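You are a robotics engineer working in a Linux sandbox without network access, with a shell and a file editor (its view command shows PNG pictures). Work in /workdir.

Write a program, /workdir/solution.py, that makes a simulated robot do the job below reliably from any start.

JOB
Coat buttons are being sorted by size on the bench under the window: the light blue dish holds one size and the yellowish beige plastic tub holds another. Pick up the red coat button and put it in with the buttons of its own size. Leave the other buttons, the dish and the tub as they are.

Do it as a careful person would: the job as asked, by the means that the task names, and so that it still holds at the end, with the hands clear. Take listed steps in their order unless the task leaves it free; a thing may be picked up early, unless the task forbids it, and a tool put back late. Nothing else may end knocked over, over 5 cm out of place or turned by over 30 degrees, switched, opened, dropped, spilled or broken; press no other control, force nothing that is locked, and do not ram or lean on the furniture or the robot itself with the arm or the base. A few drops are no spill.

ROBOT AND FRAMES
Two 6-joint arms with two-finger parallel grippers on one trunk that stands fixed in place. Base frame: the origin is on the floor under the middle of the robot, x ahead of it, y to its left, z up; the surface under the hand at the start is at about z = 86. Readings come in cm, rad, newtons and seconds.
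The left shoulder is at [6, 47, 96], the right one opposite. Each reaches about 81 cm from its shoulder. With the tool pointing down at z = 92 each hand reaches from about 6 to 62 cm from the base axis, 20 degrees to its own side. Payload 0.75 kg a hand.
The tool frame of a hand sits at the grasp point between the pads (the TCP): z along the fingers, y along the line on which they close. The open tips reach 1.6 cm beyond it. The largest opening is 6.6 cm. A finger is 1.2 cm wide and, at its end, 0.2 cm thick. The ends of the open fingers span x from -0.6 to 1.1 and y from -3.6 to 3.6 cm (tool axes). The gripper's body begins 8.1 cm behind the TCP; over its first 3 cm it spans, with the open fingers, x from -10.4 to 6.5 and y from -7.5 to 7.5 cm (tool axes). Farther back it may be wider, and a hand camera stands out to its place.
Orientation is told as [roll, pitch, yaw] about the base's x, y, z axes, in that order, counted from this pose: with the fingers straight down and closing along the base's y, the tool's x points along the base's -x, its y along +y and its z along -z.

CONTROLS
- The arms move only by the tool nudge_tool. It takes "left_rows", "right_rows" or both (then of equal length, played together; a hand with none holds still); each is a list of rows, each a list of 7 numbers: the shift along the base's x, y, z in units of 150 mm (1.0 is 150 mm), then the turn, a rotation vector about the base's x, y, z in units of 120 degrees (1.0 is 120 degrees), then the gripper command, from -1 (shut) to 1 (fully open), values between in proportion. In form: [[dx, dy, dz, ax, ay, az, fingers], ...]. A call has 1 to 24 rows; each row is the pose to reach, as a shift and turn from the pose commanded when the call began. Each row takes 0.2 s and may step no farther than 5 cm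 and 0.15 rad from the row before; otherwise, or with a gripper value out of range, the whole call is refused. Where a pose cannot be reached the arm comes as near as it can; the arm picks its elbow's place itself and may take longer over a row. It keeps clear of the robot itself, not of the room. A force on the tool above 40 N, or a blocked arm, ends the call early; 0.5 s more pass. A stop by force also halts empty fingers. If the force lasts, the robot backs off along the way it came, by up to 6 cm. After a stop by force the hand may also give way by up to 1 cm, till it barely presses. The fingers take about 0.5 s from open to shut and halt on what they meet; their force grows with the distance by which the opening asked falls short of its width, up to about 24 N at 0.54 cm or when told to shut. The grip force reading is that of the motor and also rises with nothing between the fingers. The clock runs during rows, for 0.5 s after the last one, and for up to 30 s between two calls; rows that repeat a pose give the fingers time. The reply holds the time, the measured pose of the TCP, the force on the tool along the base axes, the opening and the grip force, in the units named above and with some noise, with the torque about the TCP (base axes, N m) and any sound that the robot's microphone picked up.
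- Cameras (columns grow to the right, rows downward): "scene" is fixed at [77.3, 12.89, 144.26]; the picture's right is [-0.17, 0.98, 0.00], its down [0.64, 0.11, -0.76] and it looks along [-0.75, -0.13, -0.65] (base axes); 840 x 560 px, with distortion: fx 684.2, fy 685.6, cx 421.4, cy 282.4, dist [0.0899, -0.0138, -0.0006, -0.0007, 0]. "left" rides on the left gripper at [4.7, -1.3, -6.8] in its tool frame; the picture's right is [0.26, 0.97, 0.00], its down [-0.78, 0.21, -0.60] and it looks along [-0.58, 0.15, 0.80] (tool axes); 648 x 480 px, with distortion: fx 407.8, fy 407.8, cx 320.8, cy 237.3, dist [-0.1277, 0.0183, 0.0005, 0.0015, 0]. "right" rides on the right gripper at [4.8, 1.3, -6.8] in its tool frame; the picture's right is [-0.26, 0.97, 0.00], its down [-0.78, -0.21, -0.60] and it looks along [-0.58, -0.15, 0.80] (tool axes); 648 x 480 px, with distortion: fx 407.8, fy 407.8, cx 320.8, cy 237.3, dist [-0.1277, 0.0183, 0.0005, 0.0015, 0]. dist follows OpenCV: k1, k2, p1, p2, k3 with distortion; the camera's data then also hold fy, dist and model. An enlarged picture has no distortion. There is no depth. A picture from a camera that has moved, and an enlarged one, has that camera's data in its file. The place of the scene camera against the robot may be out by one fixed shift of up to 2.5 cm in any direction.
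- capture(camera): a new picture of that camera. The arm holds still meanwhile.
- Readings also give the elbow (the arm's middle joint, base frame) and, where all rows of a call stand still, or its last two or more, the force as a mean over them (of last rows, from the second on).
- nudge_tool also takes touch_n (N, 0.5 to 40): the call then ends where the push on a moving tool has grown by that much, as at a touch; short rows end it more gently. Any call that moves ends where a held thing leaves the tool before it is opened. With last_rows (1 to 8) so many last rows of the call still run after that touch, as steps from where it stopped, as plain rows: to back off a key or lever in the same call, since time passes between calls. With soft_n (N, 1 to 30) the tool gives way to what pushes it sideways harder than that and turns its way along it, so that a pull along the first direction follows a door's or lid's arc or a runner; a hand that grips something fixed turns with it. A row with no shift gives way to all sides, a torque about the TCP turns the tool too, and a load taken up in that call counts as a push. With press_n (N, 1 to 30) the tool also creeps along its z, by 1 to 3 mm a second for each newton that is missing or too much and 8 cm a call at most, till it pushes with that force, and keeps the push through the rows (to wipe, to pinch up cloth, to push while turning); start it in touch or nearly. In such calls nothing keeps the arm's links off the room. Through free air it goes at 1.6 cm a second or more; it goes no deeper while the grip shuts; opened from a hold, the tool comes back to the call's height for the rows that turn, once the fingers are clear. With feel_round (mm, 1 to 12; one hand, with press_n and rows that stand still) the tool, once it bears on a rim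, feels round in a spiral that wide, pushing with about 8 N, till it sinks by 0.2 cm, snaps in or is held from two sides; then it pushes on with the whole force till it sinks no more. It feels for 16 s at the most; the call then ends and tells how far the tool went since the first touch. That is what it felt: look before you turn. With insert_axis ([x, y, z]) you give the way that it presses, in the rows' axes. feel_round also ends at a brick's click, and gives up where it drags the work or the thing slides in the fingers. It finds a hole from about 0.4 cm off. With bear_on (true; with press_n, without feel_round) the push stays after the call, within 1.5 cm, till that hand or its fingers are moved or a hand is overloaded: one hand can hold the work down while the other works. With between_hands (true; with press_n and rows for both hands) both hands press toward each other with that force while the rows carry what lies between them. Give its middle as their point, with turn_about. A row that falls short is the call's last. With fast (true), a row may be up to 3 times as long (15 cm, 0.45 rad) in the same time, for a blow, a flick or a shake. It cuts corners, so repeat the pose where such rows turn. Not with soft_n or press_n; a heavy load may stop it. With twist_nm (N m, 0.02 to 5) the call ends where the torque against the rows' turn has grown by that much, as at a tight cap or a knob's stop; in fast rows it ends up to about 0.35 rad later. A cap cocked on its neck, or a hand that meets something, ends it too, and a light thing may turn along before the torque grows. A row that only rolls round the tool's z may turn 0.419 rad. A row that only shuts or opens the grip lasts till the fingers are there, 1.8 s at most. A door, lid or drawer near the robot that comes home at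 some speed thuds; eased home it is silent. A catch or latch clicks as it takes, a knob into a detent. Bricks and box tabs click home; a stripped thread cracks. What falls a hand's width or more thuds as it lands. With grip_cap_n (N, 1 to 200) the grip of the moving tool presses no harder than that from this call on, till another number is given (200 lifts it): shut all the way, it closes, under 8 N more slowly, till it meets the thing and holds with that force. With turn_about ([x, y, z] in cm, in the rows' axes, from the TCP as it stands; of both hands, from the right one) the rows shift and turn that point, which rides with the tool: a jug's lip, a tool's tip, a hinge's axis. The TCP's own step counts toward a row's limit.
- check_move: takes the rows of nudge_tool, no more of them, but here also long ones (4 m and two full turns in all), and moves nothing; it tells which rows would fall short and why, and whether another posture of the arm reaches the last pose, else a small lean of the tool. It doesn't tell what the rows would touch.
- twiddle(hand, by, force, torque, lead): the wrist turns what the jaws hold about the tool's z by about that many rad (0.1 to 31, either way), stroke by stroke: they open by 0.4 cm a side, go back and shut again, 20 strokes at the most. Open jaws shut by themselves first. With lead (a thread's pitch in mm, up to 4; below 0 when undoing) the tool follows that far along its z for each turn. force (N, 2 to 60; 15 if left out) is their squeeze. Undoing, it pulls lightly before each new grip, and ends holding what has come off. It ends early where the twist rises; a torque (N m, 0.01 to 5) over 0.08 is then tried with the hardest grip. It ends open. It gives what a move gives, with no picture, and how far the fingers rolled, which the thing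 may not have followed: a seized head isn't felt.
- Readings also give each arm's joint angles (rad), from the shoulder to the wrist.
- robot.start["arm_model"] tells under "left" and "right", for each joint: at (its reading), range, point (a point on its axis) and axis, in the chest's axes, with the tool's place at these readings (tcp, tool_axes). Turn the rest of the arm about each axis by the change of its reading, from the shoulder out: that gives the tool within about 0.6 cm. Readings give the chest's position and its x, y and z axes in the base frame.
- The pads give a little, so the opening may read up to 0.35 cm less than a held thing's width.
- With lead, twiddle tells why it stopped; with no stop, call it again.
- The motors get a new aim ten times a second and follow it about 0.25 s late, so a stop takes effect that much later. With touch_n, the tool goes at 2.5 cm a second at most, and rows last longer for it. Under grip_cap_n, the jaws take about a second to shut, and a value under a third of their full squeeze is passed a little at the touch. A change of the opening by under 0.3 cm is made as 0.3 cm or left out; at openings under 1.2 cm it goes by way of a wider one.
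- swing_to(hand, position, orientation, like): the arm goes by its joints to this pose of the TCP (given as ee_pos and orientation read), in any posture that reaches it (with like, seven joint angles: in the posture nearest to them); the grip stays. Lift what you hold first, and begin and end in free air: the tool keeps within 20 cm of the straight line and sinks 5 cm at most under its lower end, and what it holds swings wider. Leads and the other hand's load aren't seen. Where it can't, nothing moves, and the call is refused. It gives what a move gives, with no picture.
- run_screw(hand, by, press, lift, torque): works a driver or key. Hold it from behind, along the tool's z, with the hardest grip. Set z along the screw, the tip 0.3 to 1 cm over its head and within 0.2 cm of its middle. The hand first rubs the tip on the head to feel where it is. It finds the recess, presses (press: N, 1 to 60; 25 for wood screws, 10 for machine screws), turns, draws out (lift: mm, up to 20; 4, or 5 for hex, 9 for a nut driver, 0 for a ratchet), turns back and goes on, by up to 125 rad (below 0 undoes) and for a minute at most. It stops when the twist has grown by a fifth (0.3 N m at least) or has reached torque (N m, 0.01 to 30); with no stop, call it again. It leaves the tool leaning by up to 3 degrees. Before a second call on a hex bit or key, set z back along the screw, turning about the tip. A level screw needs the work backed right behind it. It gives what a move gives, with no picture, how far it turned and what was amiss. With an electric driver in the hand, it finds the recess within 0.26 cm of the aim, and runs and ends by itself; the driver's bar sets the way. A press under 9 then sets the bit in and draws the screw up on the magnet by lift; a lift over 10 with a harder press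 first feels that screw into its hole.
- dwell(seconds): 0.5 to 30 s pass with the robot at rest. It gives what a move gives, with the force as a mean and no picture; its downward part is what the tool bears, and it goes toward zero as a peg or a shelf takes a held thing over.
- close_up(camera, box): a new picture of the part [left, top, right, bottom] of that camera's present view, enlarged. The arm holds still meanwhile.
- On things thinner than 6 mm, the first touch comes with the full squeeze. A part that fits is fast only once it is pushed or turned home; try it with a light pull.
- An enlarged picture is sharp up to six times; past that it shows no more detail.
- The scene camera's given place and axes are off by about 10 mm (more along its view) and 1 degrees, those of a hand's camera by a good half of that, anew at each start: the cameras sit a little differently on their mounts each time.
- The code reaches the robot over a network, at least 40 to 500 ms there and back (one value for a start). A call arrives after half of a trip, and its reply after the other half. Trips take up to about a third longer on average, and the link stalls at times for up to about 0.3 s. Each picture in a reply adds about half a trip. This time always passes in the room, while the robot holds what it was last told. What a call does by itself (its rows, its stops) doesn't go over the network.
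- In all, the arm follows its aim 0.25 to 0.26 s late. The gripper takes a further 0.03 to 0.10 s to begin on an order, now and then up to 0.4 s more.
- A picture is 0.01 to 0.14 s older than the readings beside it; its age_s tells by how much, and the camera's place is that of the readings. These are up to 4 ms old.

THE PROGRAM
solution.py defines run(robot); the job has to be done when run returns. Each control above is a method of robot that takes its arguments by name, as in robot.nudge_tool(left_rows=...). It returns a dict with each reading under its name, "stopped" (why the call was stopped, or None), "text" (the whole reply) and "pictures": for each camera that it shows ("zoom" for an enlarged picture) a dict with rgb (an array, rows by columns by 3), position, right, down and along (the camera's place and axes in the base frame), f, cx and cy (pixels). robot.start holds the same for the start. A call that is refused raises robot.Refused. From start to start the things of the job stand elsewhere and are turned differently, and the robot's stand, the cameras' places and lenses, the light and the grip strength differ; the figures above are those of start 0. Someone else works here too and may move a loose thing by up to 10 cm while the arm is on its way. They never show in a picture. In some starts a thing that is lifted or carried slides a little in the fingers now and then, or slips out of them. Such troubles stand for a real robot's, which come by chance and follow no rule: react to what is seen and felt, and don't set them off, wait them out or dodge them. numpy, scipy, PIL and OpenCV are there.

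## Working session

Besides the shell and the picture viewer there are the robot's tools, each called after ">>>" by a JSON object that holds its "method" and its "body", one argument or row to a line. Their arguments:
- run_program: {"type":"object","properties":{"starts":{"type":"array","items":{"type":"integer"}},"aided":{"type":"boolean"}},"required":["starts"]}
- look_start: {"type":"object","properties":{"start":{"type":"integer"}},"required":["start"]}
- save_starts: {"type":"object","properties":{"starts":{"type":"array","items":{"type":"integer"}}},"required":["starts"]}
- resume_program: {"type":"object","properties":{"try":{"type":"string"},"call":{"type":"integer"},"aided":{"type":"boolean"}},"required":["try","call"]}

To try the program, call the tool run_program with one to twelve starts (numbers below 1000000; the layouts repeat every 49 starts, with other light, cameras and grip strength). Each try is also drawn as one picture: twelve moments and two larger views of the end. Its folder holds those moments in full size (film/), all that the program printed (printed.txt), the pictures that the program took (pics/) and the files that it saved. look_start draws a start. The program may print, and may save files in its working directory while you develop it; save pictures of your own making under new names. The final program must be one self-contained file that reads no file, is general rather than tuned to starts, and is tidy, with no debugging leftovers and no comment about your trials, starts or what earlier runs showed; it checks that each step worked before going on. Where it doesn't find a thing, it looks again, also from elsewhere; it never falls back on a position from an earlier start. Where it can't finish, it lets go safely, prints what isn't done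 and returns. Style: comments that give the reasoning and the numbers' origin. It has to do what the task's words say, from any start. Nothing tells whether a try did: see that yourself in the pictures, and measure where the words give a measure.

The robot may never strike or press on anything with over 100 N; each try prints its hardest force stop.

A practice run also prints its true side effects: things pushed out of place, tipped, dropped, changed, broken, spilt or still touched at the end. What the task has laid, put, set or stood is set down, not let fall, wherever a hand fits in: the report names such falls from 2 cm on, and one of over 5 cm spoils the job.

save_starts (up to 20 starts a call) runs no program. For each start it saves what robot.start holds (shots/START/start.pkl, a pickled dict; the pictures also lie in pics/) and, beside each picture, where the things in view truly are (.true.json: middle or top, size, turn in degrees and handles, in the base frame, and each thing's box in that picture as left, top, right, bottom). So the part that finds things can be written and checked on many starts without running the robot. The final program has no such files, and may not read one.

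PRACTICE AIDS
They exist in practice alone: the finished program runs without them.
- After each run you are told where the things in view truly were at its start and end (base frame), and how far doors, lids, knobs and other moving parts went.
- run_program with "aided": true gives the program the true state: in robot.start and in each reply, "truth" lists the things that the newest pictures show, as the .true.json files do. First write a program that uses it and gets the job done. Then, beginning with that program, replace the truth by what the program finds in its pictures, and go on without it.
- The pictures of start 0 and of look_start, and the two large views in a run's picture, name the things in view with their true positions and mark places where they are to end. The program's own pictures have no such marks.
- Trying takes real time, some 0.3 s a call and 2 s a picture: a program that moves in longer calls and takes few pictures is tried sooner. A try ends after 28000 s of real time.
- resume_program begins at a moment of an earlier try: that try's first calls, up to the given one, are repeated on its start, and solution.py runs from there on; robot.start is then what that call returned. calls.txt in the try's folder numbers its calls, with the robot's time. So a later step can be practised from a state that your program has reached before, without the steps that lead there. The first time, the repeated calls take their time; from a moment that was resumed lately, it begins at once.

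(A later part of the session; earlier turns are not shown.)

```bash
cd /workdir && wc -l src/*.py solution.py && cat src/a_head.py src/b_arm.py
```

```text
    97 src/a_head.py
   166 src/b_arm.py
   193 src/c_view.py
   232 src/d_world.py
   138 src/e_plan.py
   277 src/f_job.py
  1136 solution.py
  2239 total
"""Put the red coat button in with the buttons of its own size.

The hand works turned half round and leaning outward. Its camera then looks
straight down, and its bulky housing trails behind, away from what stands on
the bench. Dish, tub, button and fingertips are fitted to the pictures together
with the errors of the arm, because a pinch on a rim 0.4 cm high needs
millimetres and the readings alone are out by degrees.

Lengths are in cm, angles in rad, places in the base frame.
"""
import itertools

import cv2
import numpy as np
from scipy import ndimage
from scipy.spatial import ConvexHull
from scipy.spatial.transform import Rotation

HANDS = ("left", "right")
UP = np.array([0.0, 0.0, 1.0])
BENCH = 86.0        # the work surface, from the robot's description
OPEN = 6.6          # largest opening, from the robot's description
THICK = 0.4         # thickness of a coat button
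FLOOR = 0.4         # a tray's buttons lie this far above the bench
WALL = 0.3          # thickness of a tray's wall
PLAY = 1.4          # how much wider than the button the fingers are opened to take it
RELEASE = 0.9       # and to let it go: the pads' give of 0.35 cm, and 0.3 cm a side
SQUEEZE = 8.0       # N; ample for a few grams, and a button that slips from it isn't shot across the bench
HOVER = 12.0        # height above the bench from which the fingertips come down in a straight line
TRAVEL = BENCH + 25     # the hands start about this high, clear of what stands on the bench
TRAYS = {"dish": (15.0, 11.0, 3.0), "tub": (20.0, 12.0, 5.0)}   # outer length, width, height


class Setback(Exception):
    """A step did not work, but may at another attempt."""


class Impasse(Exception):
    """The job cannot be done."""


def turn(vector):
    return Rotation.from_rotvec(vector).as_matrix()


def about(axis, angle):
    """Rotation matrices about the x, y or z axis (0, 1, 2), for one angle or an array of them."""
    cos, sin = np.cos(angle), np.sin(angle)
    i, j = (axis + 1) % 3, (axis + 2) % 3
    out = np.zeros(np.shape(angle) + (3, 3))
    out[..., axis, axis] = 1
    out[..., i, i], out[..., j, j], out[..., j, i], out[..., i, j] = cos, cos, sin, -sin
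    return out


def unit(vector):
    return vector / np.linalg.norm(vector, axis=-1, keepdims=True)


def camera_pose(picture):
    axes = np.array([picture["right"], picture["down"], picture["along"]], float).T
    return np.array(picture["position"], float), Rotation.from_matrix(axes).as_matrix()


def prism(outline, height):
    return np.vstack([np.c_[outline, np.full(len(outline), z)] for z in (0.0, height)])


def circle(radius, count=24):
    angle = np.arange(count) * 2 * np.pi / count
    return radius * np.c_[np.cos(angle), np.sin(angle)]


def tray_shape(name):
    """Corner points of a tray: a box whose upright edges are rounded to 0.9 cm."""
    length, width, height = TRAYS[name]
    arc = circle(0.9, 20) @ about(2, np.pi / 20)[:2, :2]
    return prism(arc + np.sign(arc) * [length / 2 - 0.9, width / 2 - 0.9], height)


# The last 2.5 cm of one finger in tool axes, y counted from its pad, as the hand cameras show it:
# four corners of the tip, then the same four edges farther up.
FINGER = np.array([[-0.21, -0.02, 1.64], [-0.26, 0.17, 1.60], [0.76, 0.00, 1.68], [0.76, 0.15, 1.70],
                   [-1.07, 0.22, -0.80], [-0.85, 0.82, -0.90], [1.38, 0.00, -0.90], [1.27, 1.17, -0.78]])


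def finger_shape(width, side, length=2.5):
    points = np.vstack([FINGER[:4], FINGER[:4] + (FINGER[4:] - FINGER[:4]) * length / 2.5])
    return (points + [0, width / 2, 0]) * [1, side, 1]


# Midway between the fingers' corners that touch the bench first when the hand leans outward.
TIP = FINGER[0] * [1, 0, 1]
# The near face of the gripper's body and its far face 3 cm behind, from the robot's description.
BODY = np.array(list(itertools.product(np.linspace(-10.4, 6.5, 6), np.linspace(-7.5, 7.5, 5), [-8.1, -11.1])))


# ---------------------------------------------------------------------------------------------
# The arms

class Arm:
    """One arm. Postures are six angles: waist, shoulder, elbow, forearm roll, wrist, spin.

    The left arm's angles are mirrored, so that the same formulas serve both arms.
    """

    # Tool axes in a frame whose x runs along the fingers.
    TOOL = about(1, -np.pi / 2) @ np.diag([-1.0, 1.0, -1.0])
    # Half of each joint's dead band: friction holds a joint till its aim is this far ahead. Only
    # shoulder and elbow need it taken up; the light wrist joints would chatter.
    SLACK = np.array([1.0, 19.0, 5.0, 0.0, 0.0, 0.0]) * 1e-3
    STRAIGHT = 0.42     # least elbow angle: 13 degrees short of straight costs only 0.4 cm of reach
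    # A straighter elbow levers up the joints' friction, which can then pass for a force of 40 N.
    BENT = 1.0

    def __init__(self, robot, hand):
        self.robot, self.hand = robot, hand
        model = robot.start["arm_model"][hand]
        self.side = -np.sign(model["axis"][0][2])       # +1 for the arm on the left
        self.signs = np.array([-self.side, 1, 1, -self.side, 1, -self.side])
        point = np.array(model["point"])
        upper = point[3] - point[1]
        self.shoulder = point[1] + robot.start["chest position"]
        self.lengths = [np.linalg.norm(v) for v in (upper, point[5] - point[3], model["tcp"] - point[5])]
        self.crank = np.arccos(upper[2] / self.lengths[0]) - model["at"][1]     # the upper arm is cranked
        self.low, self.high = np.delete(model["range"], 2, axis=0).T + [[0.1], [-0.1]]
        self.low[2] = self.STRAIGHT + 0.06
        self.read(robot.start)
        self.aim = self.q.copy()        # the posture last commanded
        self.wound = np.zeros(6)        # where each joint stands within its dead band
        self.grip = OPEN
        self.stops = 0                  # calls in a row that a force has ended
        place, axes = camera_pose(robot.start["pictures"][hand])
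        tcp, tool = self.chain(self.q)[2:]
        self.mount = (place - tcp) @ tool, tool.T @ axes        # the camera in tool axes

    def read(self, reply):
        self.q = np.delete(reply[self.hand + "_joint angles"], 2) * self.signs
        self.width = reply[self.hand + "_width"]

    @property
    def holding(self):
        """Told to shut, but kept apart by more than any slack in the fingers."""
        return self.grip == 0 and self.width > 1.0

    def chain(self, q):
        """Elbow, wrist, TCP and tool axes of one posture or of an array of them."""
        waist, shoulder, elbow, roll, wrist, spin = np.moveaxis(q, -1, 0)
        upper = about(2, waist) @ about(1, shoulder + self.crank - np.pi / 2)
        fore = about(2, waist) @ about(1, shoulder + elbow - np.pi / 2)
        axes = fore @ about(0, roll) @ about(1, wrist) @ about(0, spin) @ self.TOOL
        at_elbow = self.shoulder + self.lengths[0] * upper[..., 0]
        at_wrist = at_elbow + self.lengths[1] * fore[..., 0]
        return at_elbow, at_wrist, at_wrist + self.lengths[2] * axes[..., 2], axes

    def solve(self, tcp, axes):
        """The elbow-up posture for a pose, or for arrays of them. Out of reach, it falls short."""
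        a, b, c = self.lengths
        x, y, z = np.moveaxis(tcp - c * axes[..., 2] - self.shoulder, -1, 0)
        bend = np.arccos(np.clip((x * x + y * y + z * z - a * a - b * b) / (2 * a * b), -1, 1))
        bend = np.maximum(bend, self.STRAIGHT - self.crank)
        rise = np.arctan2(z, np.hypot(x, y)) + np.arctan2(b * np.sin(bend), a + b * np.cos(bend))
        waist = np.arctan2(y, x)
        rest = np.swapaxes(about(2, waist) @ about(1, bend - rise), -1, -2) @ axes @ self.TOOL.T
        return np.stack([waist, np.pi / 2 - rise - self.crank, bend + self.crank,
                         np.arctan2(rest[..., 1, 0], -rest[..., 2, 0]),
                         np.arccos(np.clip(rest[..., 0, 0], -1, 1)),
                         np.arctan2(rest[..., 0, 1], rest[..., 0, 2])], axis=-1)

    def allows(self, q):
        """Within the joints' ranges, and clear of the straight wrist where roll and spin flip over."""
        return np.all((q > self.low) & (q < self.high), axis=-1) & (q[..., 4] > 0.3) & (abs(q[..., 3]) < 1.4)

    def play(self, aims):
        """Command these postures, a row each. False if friction has cut the move short."""
        tcp, axes = self.chain(np.array(aims))[2:]
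        from_tcp, from_axes = self.chain(self.aim)[2:]
        turns = Rotation.from_matrix(axes @ from_axes.T).as_rotvec(degrees=True)
        rows = np.c_[(tcp - from_tcp) / 15, turns / 120, np.full(len(aims), 2 * self.grip / OPEN - 1)]
        reply = self.robot.nudge_tool(**{self.hand + "_rows": rows.tolist()}, grip_cap_n=SQUEEZE)
        before, held = self.q, self.holding
        self.read(reply)
        self.wound = np.clip(self.wound + (aims[-1] - self.aim) - (self.q - before), -self.SLACK, self.SLACK)
        self.aim = aims[-1]
        self.stops = self.stops + 1 if reply["stopped"] else 0
        if self.stops:
            note("STOP", self.q, reply["stopped"])
            self.aim, self.wound = self.q.copy(), np.zeros(6)       # a stop makes the measured pose the aim
        if held and not self.holding:
            raise Setback("the button has slipped from between the fingers")
        if self.stops > (3 if self.q[2] < self.BENT else 0):
            raise Setback(f"the {self.hand} arm was {reply['stopped']}")
        return not self.stops

    def follow(self, path, step=3.0):
        """Go through these postures, at most `step` cm a row."""
        # Sag and friction make the aim lead the joints. Keeping that lead corrects what the last move
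        # missed; 0.15 rad is twice the most that they ever need.
        lead = np.clip(self.aim - self.q, -0.15, 0.15)
        wound, aims = self.wound, [self.aim]
        for before, q in zip([self.q, *path], path):
            # A joint that turns back gets its dead band taken up, short of the far edge by 30 % in
            # case its friction is less.
            way = np.sign(q - before) * (abs(q - before) > 0.002)
            take_up = way * np.maximum(0.7 * self.SLACK - way * wound, 0)
            lead, wound = lead + take_up, wound + take_up
            aim = q + lead
            aim[2] = max(aim[2], self.STRAIGHT - 0.08)      # past straight, corrections would run away
            aims += self.split(aims[-1], aim, step)
        aims = aims[1:] + aims[-1:]     # the last row twice, to come to rest
        # 20 rows a call keep its turn, which counts from the call's start, under half a turn.
        for first in range(0, len(aims), 20):
            if not self.play(aims[first:first + 20]):
                break

    def split(self, start, end, step):
        """Rows from one posture to another within `step` cm and 0.12 rad each (0.15 is the limit)."""
        for count in itertools.count(2):     # a single row would jerk, and the wrist overshoot
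            rows = np.linspace(start, end, count + 1)
            tcp, axes = self.chain(rows)[2:]
            turns = Rotation.from_matrix(axes[1:] @ np.swapaxes(axes[:-1], 1, 2)).magnitude()
            if (np.linalg.norm(np.diff(tcp, axis=0), axis=1).max() <= step and turns.max() <= 0.12
                    and abs(end - start).max() <= 0.2 * count):
                return list(rows[1:])

    def settle(self, q, within):
        """Correct toward a posture till the readings are within so many cm, and 1 degree."""
        tcp, axes = self.chain(q)[2:]
        for _ in range(6):
            now_tcp, now_axes = self.chain(self.q)[2:]
            if np.linalg.norm(tcp - now_tcp) < within and np.linalg.norm(axes - now_axes) < 0.025:
                return
            self.follow([q])

    def dip(self, depth):
        """Lower the hand by the shoulder alone. Several joints don't set off together, and would scrape."""
        reach = np.linalg.norm((self.chain(self.q)[2] - self.shoulder)[:2])
        self.follow([self.q + [0, depth / reach, 0, 0, 0, 0]], step=0.8)

    def set_grip(self, width):
        """Open or shut to this width. Eight rows give the fingers their delay, and a second to move."""
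        self.grip = float(np.clip(width, 0, OPEN))
        while not self.play([self.aim] * 8):
            pass        # a stop halts the fingers too


# A stance is (x, y, z, heading, lean): the fingers close level, with their TIP at x, y, z, and lean out
# along the heading with the camera on top. These functions take one stance or an array of them.

def tool_pose(stance):
    axes = about(2, stance[..., 3]) @ about(1, -stance[..., 4]) @ np.diag([1.0, -1.0, -1.0])
    return stance[..., :3] - axes @ TIP, axes


def raised(stance, height):
    """The stance lifted, and drawn back as far as a swing about the shoulder does: this keeps it in reach."""
    z, heading, lean = np.moveaxis(stance[..., 2:], -1, 0)
    # The wrist is 23 cm behind the tips and, on a stretched arm, 55 cm out from the shoulder at z = 96.
    wrist = z + 23 * np.cos(lean) - 96
    back, none = ((wrist + height) ** 2 - wrist ** 2) / (2 * 55), np.zeros_like(z)
    return stance + np.stack([-back * np.cos(heading), -back * np.sin(heading), none + height, none, none], -1)
```

```bash
cd /workdir && cat src/f_job.py
```

```text
# ---------------------------------------------------------------------------------------------
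# The job

class Job:
    # Points to look at in a search: views about 40 cm wide that tile the bench, from the middle outward.
    SEARCH = [(48, -12), (64, -10), (46, 8), (32, -12), (62, 10), (58, -32), (38, -32), (30, 10)]

    def __init__(self, robot):
        self.robot, self.world = robot, World()
        self.arms = {hand: Arm(robot, hand) for hand in HANDS}
        self.arm = self.arms["right"]       # the one at work
        for hand, arm in self.arms.items():
            self.world.fit_fingers(View(robot.start["pictures"][hand]), arm)

    @property
    def other(self):
        return next(arm for arm in self.arms.values() if arm is not self.arm)

    # Moving

    def stance(self):
        tcp, axes = self.world.tool(self.arm)
        return np.r_[tcp + axes @ TIP, np.arctan2(axes[1, 0], axes[0, 0]), np.arcsin(axes[2, 0])]

    def posture(self, stance):
        return self.world.posture(self.arm, *tool_pose(stance))

    def go(self, stance, within=0.5, step=2.5):
        """Move the fingertips in a straight line, slowly if they hold the button."""
        now = self.stance()
        count = int(np.linalg.norm(stance[:3] - now[:3]) / 5) + 1
        path = self.posture(np.linspace(now, stance, count + 1)[1:])
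        self.arm.follow(list(path), min(step, 1.25) if self.arm.holding else step)
        self.arm.settle(path[-1], within)
        if np.linalg.norm(self.stance()[:3] - stance[:3]) > within + 1.5:
            raise Setback("the hand did not get where it was sent")

    def rise(self, height=HOVER, within=1.5):
        """Lift the fingertips to this height above the bench, if they are lower."""
        if self.stance()[2] < BENCH + 1.5:
            self.arm.dip(-2.2)
        now = self.stance()
        if now[2] < BENCH + height - within:
            self.go(raised(now, BENCH + height - now[2]), within)

    def travel(self, stance):
        """Swing by the joints to a stance well above the bench."""
        self.rise(TRAVEL - BENCH - 6)       # the rest of the height is gained on the way
        q = self.posture(stance)
        # A long spin sweeps the housing round, so it is done first, where the hand is known to be free.
        spun = [np.r_[self.arm.q[:5], q[5]]] if abs(q[5] - self.arm.q[5]) > 1 else []
        self.arm.follow(spun + [q])
        self.arm.settle(q, 1.5)

    def fold(self, arm):
        """Lift a hand a little and fold its arm away, over the robot's own stand."""
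        tcp, axes = arm.chain(arm.q)[2:]
        folded = np.array([-1.75 * arm.side, -0.3, 1.7, 0, 1.75, arm.q[5]])
        if abs(arm.q - folded).max() > 0.3:
            arm.follow([arm.solve(tcp + [-1.5, 0, 3], axes), folded])
            arm.settle(folded, 3.0)

    def touch(self, level, near):
        """Lower the fingertips onto what is under them, and tell how far above this level that is.

        The force readings are mostly friction, so the touch is told by the hand no longer following:
        three steps left undone press with about 7 N. Unless the level is `near`, that may still be
        the shoulder sticking, and three more are tried.
        """
        heights = [self.stance()[2] - level]
        for _ in range(18):
            self.arm.dip(0.2)
            heights.append(self.stance()[2] - level)
            note("touch", [0.0, 0.0, heights[-1]])
            steps = 3 if heights[-1] < near else 6
            if len(heights) > steps and heights[-1 - steps] - heights[-1] < 0.12:
                return heights[-1]
        raise Setback("the fingertips met nothing")

    # Looking

    def look(self):
        view = View(self.robot.capture(camera=self.arm.hand)["pictures"][self.arm.hand])
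        self.world.learn(view, self.arm)
        note("look", sorted(view.fitted), self.stance(), self.world["red"], self.world["size"])
        return view

    def look_at(self, point):
        """A picture of this point from above, or from where the hand is if it can't get there."""
        stance = plan_view(self.world, self.arm, point)
        if stance is not None:
            self.travel(stance)
        return self.look()

    def views_of(self, name):
        """Pictures from right above a thing, wherever it is now: each from elsewhere, while more are wanted."""
        world, search = self.world, iter(self.SEARCH)
        misses = 0 if name in world.known else 2
        for shift in [(0, 0), (-4, 3), (4, -3)] * 5:
            if misses < 2:
                point = world[name][:2] + shift
            elif name in world.glimpses:
                point = world.glimpses.pop(name)[1]
            elif (point := next(search, None)) is None:
                return
            view = self.look_at(point)
            misses = 0 if name in view.fitted else misses + 1
            if misses == 0 and np.linalg.norm(world[name][:2] - point) < 7:
                yield view

    def find(self, name):
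        view = next(self.views_of(name), None)
        if view is None:
            raise Impasse(f"the {'red button' if name == 'red' else name} is nowhere to be seen")
        return view

    def choose_tray(self):
        """Measure all the buttons, and name the tray that holds the red one's size."""
        for tray in TRAYS:
            any(self.world.others[tray] for _ in self.views_of(tray))
        discs = next(filter(None, (view.red_discs() for view in self.views_of("red"))), None)
        if not discs:
            raise Impasse("the red button is nowhere to be seen")
        size = discs[0][1]
        sizes = {tray: np.median(found, axis=0)[2]
                 for tray, found in self.world.others.items() if found}
        print(f"The red button is {size:.1f} cm across;", ", ".join(f"{d:.1f} cm in the {t}" for t, d in sizes.items()))
        misfit = {tray: abs(np.log(diameter / size)) for tray, diameter in sizes.items()}
        tray = min(misfit, key=misfit.get, default=None)
        # A pixel is 3 % of a button. With one tray unseen, the other has to match by itself.
        if tray is None or misfit[tray] > (0.15 if len(misfit) == 2 else 0.07):
            raise Impasse("no buttons of the red one's size were found")
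        return tray

    # Handling

    def choose_arm(self, tray):
        """Put to work the arm that does best at picking up the button and taking it on."""
        def cost(arm, other):
            stance, picking = plan_pick(self.world, arm)
            return picking + plan_delivery(self.world, arm, other, tray, stance)[1]

        staying, changing = cost(self.arm, self.other), cost(self.other, self.arm) + CHANGE
        note("arms", staying, changing)
        if not np.isfinite(min(staying, changing)):
            raise Setback(f"neither hand can take the red button to the {tray}")
        if changing < staying:
            self.fold(self.arm)
            self.arm = self.other
            # Its errors are learnt from the tray's outline, seen in the middle and then at the side.
            self.look_at(self.world[tray][:2])
            self.find("red")

    def pick(self):
        world, arm = self.world, self.arm
        stance, cost = plan_pick(world, arm)
        note("pick", stance, cost)
        if not np.isfinite(cost):
            raise Setback("the red button is out of this hand's reach")

        def aim_anew(allowance=0):
            before = world["red"].copy()
            if "red" not in self.look().fitted or np.linalg.norm(world["red"] - before) > 1.5:
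                raise Setback("the red button is no longer where it was")
            stance[:2] = world["red"] + allowance

        self.travel(raised(stance, HOVER))
        aim_anew()
        arm.set_grip(world["size"][0] + PLAY)
        self.go(raised(stance, 5.0))
        aim_anew()
        drift = np.zeros(2)     # to allow for: how the fingertips wander as they touch down
        for _ in range(4):
            self.go(raised(stance, 1.5), within=0.3)
            aim_anew(drift)
            self.go(raised(stance, 0.6), within=0.12, step=0.5)
            height = self.touch(stance[2], near=0.3)
            aim_anew()
            miss = (stance - self.stance())[:2]
            ahead, left = miss @ about(2, stance[3])[:2, :2]
            note("offset", ahead, left, height)
            # The pads' low corners span 1 cm at the rim's height, and the rim has to meet them in the middle.
            # The height is known to 0.3 cm.
            if -0.2 < ahead < 0.35 and abs(left) < PLAY / 2 - 0.15 and height < 0.55:
                break
            drift += miss / 2
        else:
            raise Setback("the fingertips did not come down beside the button")
        arm.set_grip(0)
        note("grip", arm.width)
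        # The pads give by up to 0.35 cm.
        if not -0.55 < arm.width - world["size"][0] < 0.4:
            raise Setback("the fingers missed the button")

    def carry(self, stance):
        """Take the button to above this stance, no higher than the rims on the way call for."""
        way = np.linspace(self.stance()[:3], stance[:3], 20)
        rims = [TRAYS[name][2] for name in self.world.known & set(TRAYS) if self.world.beyond(name, way).min() < 6]
        height = max(rims, default=1.0) + 1.2
        self.rise(height, within=0.3)
        self.go(raised(stance, BENCH + height - stance[2]), within=0.4)

    def deliver(self, tray):
        """Carry the button to the tray, or within the other arm's reach, and lay it down."""
        world = self.world
        for _ in range(3):
            stance, cost = plan_delivery(world, self.arm, self.other, tray, self.stance())
            note("lay", stance, cost)
            if not np.isfinite(cost):
                raise Setback(f"there is no way into the {tray}")
            before = world[tray].copy()
            self.carry(stance)
            if not world.tray_at(stance):
                return self.lay(stance)
            if tray not in self.look().fitted:
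                raise Setback(f"the {tray} is no longer where it was")
            # A turn of 0.2 rad moves the tray's buttons as far as a shift of 1 cm.
            if np.linalg.norm((world[tray] - before) * [1, 1, 5]) < 1.0:
                stance[:2] += (world[tray] - before)[:2]
                return self.lay(stance)
        raise Setback(f"the {tray} does not stay where it was seen")

    def lay(self, stance):
        """Lower the button till it lies, or as far as the hand fits in, and only then let it go."""
        gap = stance[2] - self.world.level(stance)
        self.go(raised(stance, max(0.7 - gap, 0)), within=0.25, step=0.8)
        if gap < 0.1 and self.touch(stance[2], near=0.5) > 1.5:
            raise Setback("the button came down on something")
        self.world["red"][:] = self.stance()[:2]
        self.arm.set_grip(self.arm.width + RELEASE)

    def back_off(self):
        """Set down whatever is held, on bare bench, and draw the open hand back."""
        now = self.stance()
        if self.arm.holding and now[2] > self.world.level(now) + THICK:
            stance, cost = plan_set_down(self.world, self.arm, self.arm, now)
            if np.isfinite(cost):
                self.carry(stance)
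            else:
                stance = np.r_[now[:2], self.world.level(now), now[3:]]
            self.lay(stance)
        elif self.arm.grip == 0:        # shut on the button where it lies, or on nothing
            self.arm.set_grip(self.arm.width + RELEASE)
        self.rise()
        if self.arm.grip < OPEN:
            self.arm.set_grip(OPEN)

    def run(self):
        tray = None
        for _ in range(10):
            try:
                self.back_off()
                self.fold(self.other)
                if tray is None:
                    tray = self.choose_tray()
                else:
                    self.find("red")
                if self.world.tray_at(self.world["red"]) == tray:
                    return print(f"The red button lies in the {tray}.")
                self.choose_arm(tray)
                self.pick()
                self.deliver(tray)
            except Setback as setback:
                print(f"Trying again: {setback}.")
        raise Impasse("too many attempts failed")


def run(robot):
    job = Job(robot)
    try:
        job.run()
    except (Impasse, Setback, robot.Refused) as reason:
        print(f"Not done: the red button is not with its own size, as {reason}.")
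        try:
            job.back_off()
        except (Setback, robot.Refused) as reason:
            print(f"The hand could not draw back: {reason}.")
```

```bash
cd /workdir && cat src/e_plan.py
```

```text
# ---------------------------------------------------------------------------------------------
# Choosing stances

# Costs are sums of squares, with 8 degrees more lean as the unit. On that scale a change of arms is
# worth 14 degrees, and a second pick-up by the other hand 23.
CHANGE, HANDOVER = 3.0, 8.0


def stances_at(arm, points, leans):
    """All headings and these leans at these points, how little each is liked, and its point's index.

    A heading straight out from the shoulder would put the spin at the end of its range. Turned 0.3 rad
    toward straight ahead, the hand trails back to the bench's front edge, where nothing stands.
    """
    offsets = np.r_[-0.8:-0.1:0.15, 0.2:1.2:0.1]
    index, offset, lean = (grid.ravel() for grid in np.meshgrid(np.arange(len(points)), offsets, leans))
    out = points[index] - arm.shoulder
    stances = np.c_[points[index], np.arctan2(out[:, 1], out[:, 0]) + arm.side * offset, lean]
    return stances, ((offset - 0.3) / 0.3) ** 2, index


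def in_place(stances, shape):
    """A shape in tool axes, as it lies at each of these stances."""
    tcp, axes = tool_pose(stances)
    return tcp[:, None] + shape @ np.swapaxes(axes, 1, 2)


def crowding(world, arm, stances, berth=8.0):
    """A penalty for each stance: for a stretched arm, and for housing or forearm near a tall thing.

    Only a tall thing's foot is on the plan, so the berth allows for what stands out higher up.
    Out of reach, the penalty is infinite.
    """
    q = world.posture(arm, *tool_pose(stances))
    elbow, wrist = arm.chain(q)[:2]
    taken = world.tall()
    # The forearm is about 3 cm thick round its axis.
    room = np.minimum(distance_to(taken, in_place(stances, BODY)).min(axis=1),
                      distance_to(taken, np.linspace(wrist, elbow, 6, axis=1)).min(axis=1) - 3)
    penalty = (np.maximum(berth - room, 0) / 1.5) ** 2 + (np.maximum(arm.BENT - q[:, 2], 0) / 0.3) ** 2
    return np.where(arm.allows(q), penalty, np.inf)


def tightness(world, stances, carrying):
    """A penalty for each stance that comes within 1 cm of a tray or its buttons; infinite if it touches."""
    opening = world["size"][0] + (RELEASE if carrying else PLAY)
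    fingers = [finger_shape(opening, side, length)[4:] for side in (-1, 1) for length in (0, 1, 2, 3, 4.5, 6, 8)]
    parts = [in_place(stances, BODY), in_place(stances, np.vstack(fingers))]
    if carrying:
        parts.append(stances[:, None, :3] + np.c_[circle(world["size"][0] / 2, 8), np.zeros(8)])
    # The housing needs 0.6 cm more over the bench: 3 degrees of error in the lean lower it so much.
    room = np.minimum(world.low_room(np.hstack(parts)).min(axis=1), parts[0][..., 2].min(axis=1) - BENCH - 0.6)
    return np.where(room > 0.1, (np.maximum(1 - room, 0) / 0.25) ** 2, np.inf)


def plan_view(world, arm, point):
    """A stance at travelling height that shows this point on the bench between the fingertips, or None."""
    # The gap between the open fingers shows 16 cm of bench, so the aim may be a little beside the point.
    # A far point shows beyond the fingertips, which spares reaching toward the wall.
    nearer = np.outer([8, 12, 16, 20], unit(arm.shoulder[:2] - point))
    aims = np.insert(point + np.vstack([[0, 0], circle(2.5, 6), circle(5.0, 8), nearer]), 2, BENCH, axis=1)
    stances, cost, index = stances_at(arm, aims, np.radians(np.arange(28, 45, 2)))
    cost += (np.linalg.norm(aims[index, :2] - point, axis=1) / 3) ** 2
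    sight = tool_pose(stances)[1] @ (TIP + [0.5, 0, 0] - arm.mount[0])
    stances[:, :3] += sight * (TRAVEL - BENCH) / sight[:, 2:]
    # Looking outward, toward the window, brings glare. This high up, only the tallest things are in the way.
    cost += ((stances[:, 4] - np.radians(28)) / np.radians(10)) ** 2 + crowding(world, arm, stances, berth=6.5)
    return stances[cost.argmin()] if np.isfinite(cost.min()) else None


def plan_contact(world, arm, points, dislike, origin=None):
    """The best stance with the fingertips down at one of these points, and its cost (infinite if none).

    With `origin`, the hand comes carrying the button from that stance.
    """
    stances, cost, index = stances_at(arm, points, np.radians(np.arange(16, 49, 2)))
    # The more upright the pads, the more of their edge meets a low rim; only reach calls for more lean.
    cost += dislike[index] + ((stances[:, 4] - np.radians(18)) / np.radians(8)) ** 2
    q = world.posture(arm, *tool_pose(stances))
    able = arm.allows(q)
    if origin is not None:      # the spin's other end is a whole turn of the hand away
        able &= q[:, 5] * world.posture(arm, *tool_pose(origin))[5] > 0
    order = np.flatnonzero(able)[np.argsort(cost[able])]
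    best = stances[0], np.inf
    for first in range(0, len(order), 1000):        # the likeliest first: penalties only add to the cost
        batch, total = stances[order[first:first + 1000]], cost[order[first:first + 1000]]
        if total[0] >= best[1]:
            break
        way = [batch, raised(batch, HOVER)]
        if origin is not None:
            way += [raised(origin + part * (batch - origin), 4.0) for part in (1 / 3, 2 / 3)]
        total += 1.5 * np.max([crowding(world, arm, stage) for stage in way], axis=0)
        total += tightness(world, batch, carrying=origin is not None)
        if total.min() < best[1]:
            best = batch[total.argmin()], total.min()
    return best


def plan_pick(world, arm):
    return plan_contact(world, arm, np.array([[*world["red"], world.level(world["red"])]]), np.zeros(1))


def plan_place(world, arm, tray, origin):
    """Where to lay the button in a tray: on free floor, as near the middle as reach allows.

    At the very end of its reach the leaning hand doesn't fit down past the rim, and stops a little above
    the floor. Laying the button on another is the last resort.
    """
    spots = np.array(list(itertools.product(np.arange(-5, 5.1, 0.5), np.arange(-3, 3.1, 0.5), [0.0, 0.6, 1.2])))
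    dislike = (spots[:, :2] ** 2).sum(axis=1) / 4 + 20 * spots[:, 2]
    for x, y, diameter in world.others[tray]:
        dislike += 30 * (np.linalg.norm(spots[:, :2] - [x, y], axis=1) < (diameter + world["size"][0]) / 2 + 0.4)
    return plan_contact(world, arm, placed(spots + UP * FLOOR, world[tray]), dislike, origin)


def plan_set_down(world, arm, taker, origin):
    """Where to lay the button on open bench, in easy reach of the arm that is to take it from there."""
    spots = PLAN[::4, ::4].reshape(-1, 3) + UP * BENCH
    room = np.minimum(distance_to((world.bare <= 0) | ~world.on_bench(), spots), world.tray_room(spots))
    # At 66 cm from its shoulder an arm needs no more than the lean it likes best.
    dislike = (np.maximum(np.linalg.norm((spots - taker.shoulder)[:, :2], axis=1) - 66, 0) ** 2
               + np.maximum(7 - room, 0) ** 2 + np.linalg.norm(spots - origin[:3], axis=1) / 5)
    dislike[room < 3.5] = np.inf        # the button's radius and the fingers beside it
    best = np.argsort(dislike)[:20]
    return plan_contact(world, arm, spots[best], dislike[best], origin)


def plan_delivery(world, arm, other, tray, origin):
    """Where to lay the button, and the cost: in the tray, or else where the other arm can take it on."""
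    direct = plan_place(world, arm, tray, origin)
    if direct[1] < HANDOVER:
        return direct
    stance, cost = plan_set_down(world, arm, other, origin)
    taking, more = plan_contact(world, other, stance[None, :3], np.zeros(1))
    relay = stance, cost + HANDOVER + more + plan_place(world, other, tray, taking)[1]
    return min(direct, relay, key=lambda plan: plan[1])
```

```bash
cd /workdir && cat src/c_view.py
```

```text
# ---------------------------------------------------------------------------------------------
# Pictures

class View:
    """One picture: its camera, and how much each pixel looks like each of the things."""

    WOOD = np.array([220.0, 180.0, 130.0], np.float32)      # the bench's colour in plain light

    def __init__(self, picture):
        self.focus = np.array([picture["f"], picture.get("fy", picture["f"])])
        self.centre = np.array([picture["cx"], picture["cy"]])
        self.dist = np.array(picture.get("dist", np.zeros(5)), float)
        self.pose = camera_pose(picture)
        self.hidden = np.zeros(picture["rgb"].shape[:2], bool)      # what the hand's own fingers cover
        self.fitted = set()         # the things that were found in it
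        self.grade(np.ascontiguousarray(picture["rgb"]))

    def grade(self, rgb):
        # The bench is the commonest warm colour in every picture. Scaling it to WOOD takes out the
        # camera's brightness and colour cast.
        hue, strength, value = np.moveaxis(cv2.cvtColor(rgb, cv2.COLOR_RGB2HSV), 2, 0)
        warm = (hue > 8) & (hue < 23) & (strength > 45) & (strength < 170) & (value > 70) & (value < 252)
        warm &= value > 0.7 * np.percentile(value[warm], 80) if warm.any() else False     # not the floor
        wood = np.median(rgb[warm], axis=0) if warm.sum() > 2000 else self.WOOD
        self.image = cv2.GaussianBlur(rgb.astype(np.float32), (0, 0), 0.7) * np.float32(self.WOOD / wood)
        self.chroma = self.image / (self.image.sum(axis=2, keepdims=True) + 1)
        red, green, blue = np.moveaxis(self.image, 2, 0)
        r, g, b = np.moveaxis(self.chroma, 2, 0)
        lit = self.image.max(axis=2) > 90
        # Each score is 0 on wood, however it is shaded, and about 1 on the thing.
        self.score = {"dish": (b - r + 0.17) / 0.24,
                      "tub": (g - b - 1.25 * (r - g)) / 0.045,
                      "red": (red * self.WOOD[1] / self.WOOD[0] - green) / 130,
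                      "fingers": -self.image.max(axis=2) / self.WOOD[0]}
        # Red has no more green than blue, even when glare turns it pink; orange and wood have.
        self.mask = {"dish": lit & (self.score["dish"] > 0.7),
                     "tub": lit & (self.score["tub"] > 0.6) & (self.score["dish"] < 0.6),
                     "red": (red - green > 35) & (r - g > 0.08) & (green - blue < 0.22 * (red - green))}
        self.wood = lit & (abs(self.score["dish"]) < 0.42) & (self.score["tub"] > -1)

    def project(self, points, pose=None):
        place, axes = pose or self.pose
        seen = (points - place) @ axes
        x, y = np.moveaxis(seen[..., :2] / np.maximum(seen[..., 2:], 0.3), -1, 0)
        k1, k2, p1, p2, k3 = self.dist
        rr = np.minimum(x * x + y * y, 2.0)      # the lens formula folds back far outside the picture
        scale = 1 + rr * (k1 + rr * (k2 + rr * k3))
        shift = np.clip([2 * p1 * x * y + p2 * (rr + 2 * x * x), 2 * p2 * x * y + p1 * (rr + 2 * y * y)], -.1, .1)
        return np.stack([x * scale + shift[0], y * scale + shift[1]], axis=-1) * self.focus + self.centre

    def ground(self, pixels, height):
        """Where the rays through these pixels meet the level plane at this height."""
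        flat = ((np.asarray(pixels, float) - self.centre) / self.focus).reshape(-1, 1, 2)
        flat = cv2.undistortPoints(flat, np.eye(3), self.dist)[:, 0]
        place, axes = self.pose
        rays = np.c_[flat, np.ones(len(flat))] @ axes.T
        return place + rays * (height - place[2]) / np.minimum(rays[:, 2:], -1e-3)

    def cover(self, shapes, margin):
        """The pixels within `margin` of these convex shapes."""
        cover = np.zeros(self.hidden.shape, np.uint8)
        for shape in shapes:
            cv2.fillConvexPoly(cover, cv2.convexHull(self.project(shape).astype(np.int32)), 1)
        return cv2.dilate(cover, np.ones((2 * margin + 1,) * 2)) > 0

    def calm(self):
        """The pixels of wood with no edge within half a cell of PLAN, as seen from travelling height."""
        edges = cv2.Canny(np.clip(self.image[..., 1], 0, 255).astype(np.uint8), 40, 90)
        return self.wood & (cv2.dilate(edges, np.ones((9, 9))) == 0)

    def pick(self, image, pixels, outside):
        """The values of an image at these pixels; `outside` off the picture and behind the fingers."""
        image = np.where(self.hidden, outside, image).astype(np.float32)
        return ndimage.map_coordinates(image, [pixels[..., 1], pixels[..., 0]], order=1, cval=outside)

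    def outline(self, shape, pose):
        """Points 3 px apart round a convex shape's outline: as mixes of its corners, and normals."""
        seen = (shape - pose[0]) @ pose[1]
        if seen[:, 2].min() < 1.0:
            return np.zeros((0, len(shape))), np.zeros((0, 2))
        flat = seen[:, :2] / seen[:, 2:]
        hull = ConvexHull(flat).vertices
        corner = np.eye(len(shape))
        mixes, ways = [], []
        for a, b in zip(hull, np.roll(hull, -1)):
            count = int(np.clip(np.linalg.norm(flat[a] - flat[b]) * self.focus[0] / 3, 1, 150))
            part = (np.arange(count)[:, None] + 0.5) / count
            mixes.append((1 - part) * corner[a] + part * corner[b])
            ways.append(np.tile(corner[b] - corner[a], (count, 1)))
        mixes, ways = np.vstack(mixes), np.vstack(ways)
        along = unit(self.project((mixes + 1e-3 * ways) @ shape, pose) - self.project(mixes @ shape, pose))
        return mixes, np.c_[along[:, 1], -along[:, 0]]

    def edges(self, name, pixels, normals, reach):
        """Where a thing's score falls most along each normal, within `reach` px.

        Returns these places, which of them are true edges, and which could be looked at at all.
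        """
        offsets = np.arange(-reach - 3, reach + 3.1, 0.5)
        line = self.pick(self.score[name], pixels[:, None] + offsets[:, None] * normals[:, None], np.nan)
        # The mean of 3 px inside less that of 3 px outside.
        fall = sum(np.roll(line, k, axis=1) - np.roll(line, -k, axis=1) for k in range(1, 7))[:, 6:-6] / 6
        fall = np.nan_to_num(fall, nan=-1.0)
        best = fall.argmax(axis=1)
        inner = np.clip(best, 1, fall.shape[1] - 2)
        before, peak, after = (fall[np.arange(len(fall)), inner + k] for k in (-1, 0, 1))
        offset = offsets[6 + inner] + 0.25 * (before - after) / np.minimum(before - 2 * peak + after, -1e-6)
        found = (best == inner) & (peak > 0.2) & (before > 0) & (after > 0)
        return pixels + offset[:, None] * normals, found, fall[:, fall.shape[1] // 2] > -1

    def disc(self, contour, height):
        """Middle, diameter and roundness of the button with this outline, its top at this height.

        The diameter is taken across the line of sight, where the button's side adds nothing to it.
        """
        points = self.ground(cv2.convexHull(contour)[:, 0], height)[:, :2]
        along = unit(points.mean(axis=0) - self.pose[0][:2] + 1e-6)
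        axes = np.array([along, [-along[1], along[0]]])
        low, high = (points @ axes.T).min(axis=0), (points @ axes.T).max(axis=0)
        # The outline runs through the middles of the outermost pixels: half a pixel short each side.
        pixel = (points.mean(axis=0) - self.pose[0][:2]) @ self.pose[1][:2, 2]
        pixel = (pixel + (height - self.pose[0][2]) * self.pose[1][2, 2]) / self.focus[0]
        length, diameter = high - low + pixel
        area = cv2.contourArea(points.astype(np.float32)) if len(points) > 2 else 0.0
        roundness = area / (np.pi / 4 * max(length - pixel, diameter - pixel, 0.1) ** 2)
        return (low + high) / 2 @ axes, diameter, roundness

    def red_discs(self, height=BENCH + THICK):
        """Red things of a button's size that lie amid bench or tray, the roundest first."""
        mask = cv2.morphologyEx((self.mask["red"] & ~self.hidden).astype(np.uint8), cv2.MORPH_CLOSE, np.ones((3, 3)))
        support = self.wood | self.mask["dish"] | self.mask["tub"] | (self.image.min(axis=2) > 180)
        found = []
        for contour in cv2.findContours(mask, cv2.RETR_EXTERNAL, cv2.CHAIN_APPROX_NONE)[0]:
            if len(contour) < 16:
                continue
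            middle, diameter, roundness = self.disc(contour, height)
            ring = np.c_[middle + circle(diameter / 2 + 1.2), np.full(24, height)]
            ring = self.pick(support, self.project(ring), np.nan)
            # Half the ring has to be bench: the red shoes on the rack below it have none round them.
            if 1.2 < diameter < 5 and roundness > 0.35 and np.nansum(ring) >= max(6, 0.5 * np.isfinite(ring).sum()):
                found.append((middle, diameter, roundness))
        return sorted(found, key=lambda disc: -disc[2])

    def find_tray(self, name):
        """A tray's likeliest pose (x, y, yaw), to a cell and 5 degrees, and the share of it that shows there."""
        length, width, height = TRAYS[name]
        # A cell under the tray shows its colour both at the bench's height and at the rim's.
        signs = np.where(self.mask[name], 1.0, -1.0)
        evidence = np.minimum(*(self.pick(signs, self.project(PLAN + UP * z), 0) for z in (BENCH, BENCH + height)))
        span = np.arange(-28, 29) * CELL
        stencil = np.stack(np.meshgrid(span, span, indexing="ij"), -1)
        yaws, match = np.radians(np.arange(-90, 90, 5)), []
        for yaw in yaws:
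            beyond = (abs(stencil @ about(2, yaw)[:2, :2]) - [length / 2, width / 2]).max(axis=2)
            within, outside = (cv2.filter2D(evidence, -1, part / part.sum(), borderType=cv2.BORDER_CONSTANT)
                               for part in (beyond < 0, (beyond > 0) & (beyond < 2)))
            match.append(np.minimum(within, -outside))      # its colour within, and none in a band round it
        k, i, j = np.unravel_index(np.argmax(match), np.shape(match))
        return np.r_[PLAN[i, j, :2], yaws[k]], match[k][i, j]

    def buttons_in(self, name, pose):
        """Middle, diameter and roundness of whatever differs in colour from a tray's floor."""
        length, width, _ = TRAYS[name]
        height = BENCH + FLOOR + THICK
        inside = np.ones(self.hidden.shape, bool)
        for z in (height, BENCH + TRAYS[name][2]):      # the floor, as far as it shows through the rim
            corners = np.array([[1, 1], [-1, 1], [-1, -1], [1, -1]]) * [length / 2 - 0.4, width / 2 - 0.4]
            border = np.vstack([np.linspace(a, b, 8) for a, b in zip(corners, np.roll(corners, -1, axis=0))])
            pixels = self.project(placed(np.c_[border, np.full(len(border), z - BENCH)], pose))
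            inside &= cv2.fillPoly(np.zeros(inside.shape, np.uint8), [pixels.astype(np.int32)], 1) > 0
        inside &= ~self.hidden
        if inside.sum() < 200:
            return []
        # Shade shifts the floor's chroma by up to 0.05; a coloured button differs by 0.2.
        odd = np.linalg.norm(self.chroma - np.median(self.chroma[inside], axis=0), axis=2) > 0.09
        odd = cv2.morphologyEx((odd & inside).astype(np.uint8), cv2.MORPH_CLOSE, np.ones((3, 3)))
        contours = cv2.findContours(odd, cv2.RETR_EXTERNAL, cv2.CHAIN_APPROX_NONE)[0]
        within = ndimage.binary_erosion(inside, iterations=2)       # a button cut off would measure small
        discs = [self.disc(contour, height) for contour in contours
                 if len(contour) >= 16 and within[contour[:, 0, 1], contour[:, 0, 0]].all()]
        return [disc for disc in discs if 1.2 < disc[1] < 5 and disc[2] > 0.7]


def placed(shape, pose):
    """A shape stood on the bench at pose = (x, y, yaw)."""
    return shape @ about(2, pose[2]).T + [pose[0], pose[1], BENCH]


# The plan of all that the arms can reach, in cells of half a centimetre.
CELL = 0.5
PLAN = np.stack(np.meshgrid(np.arange(10, 90, CELL), np.arange(-65, 65, CELL), [0.0], indexing="ij"), -1)[:, :, 0]
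```

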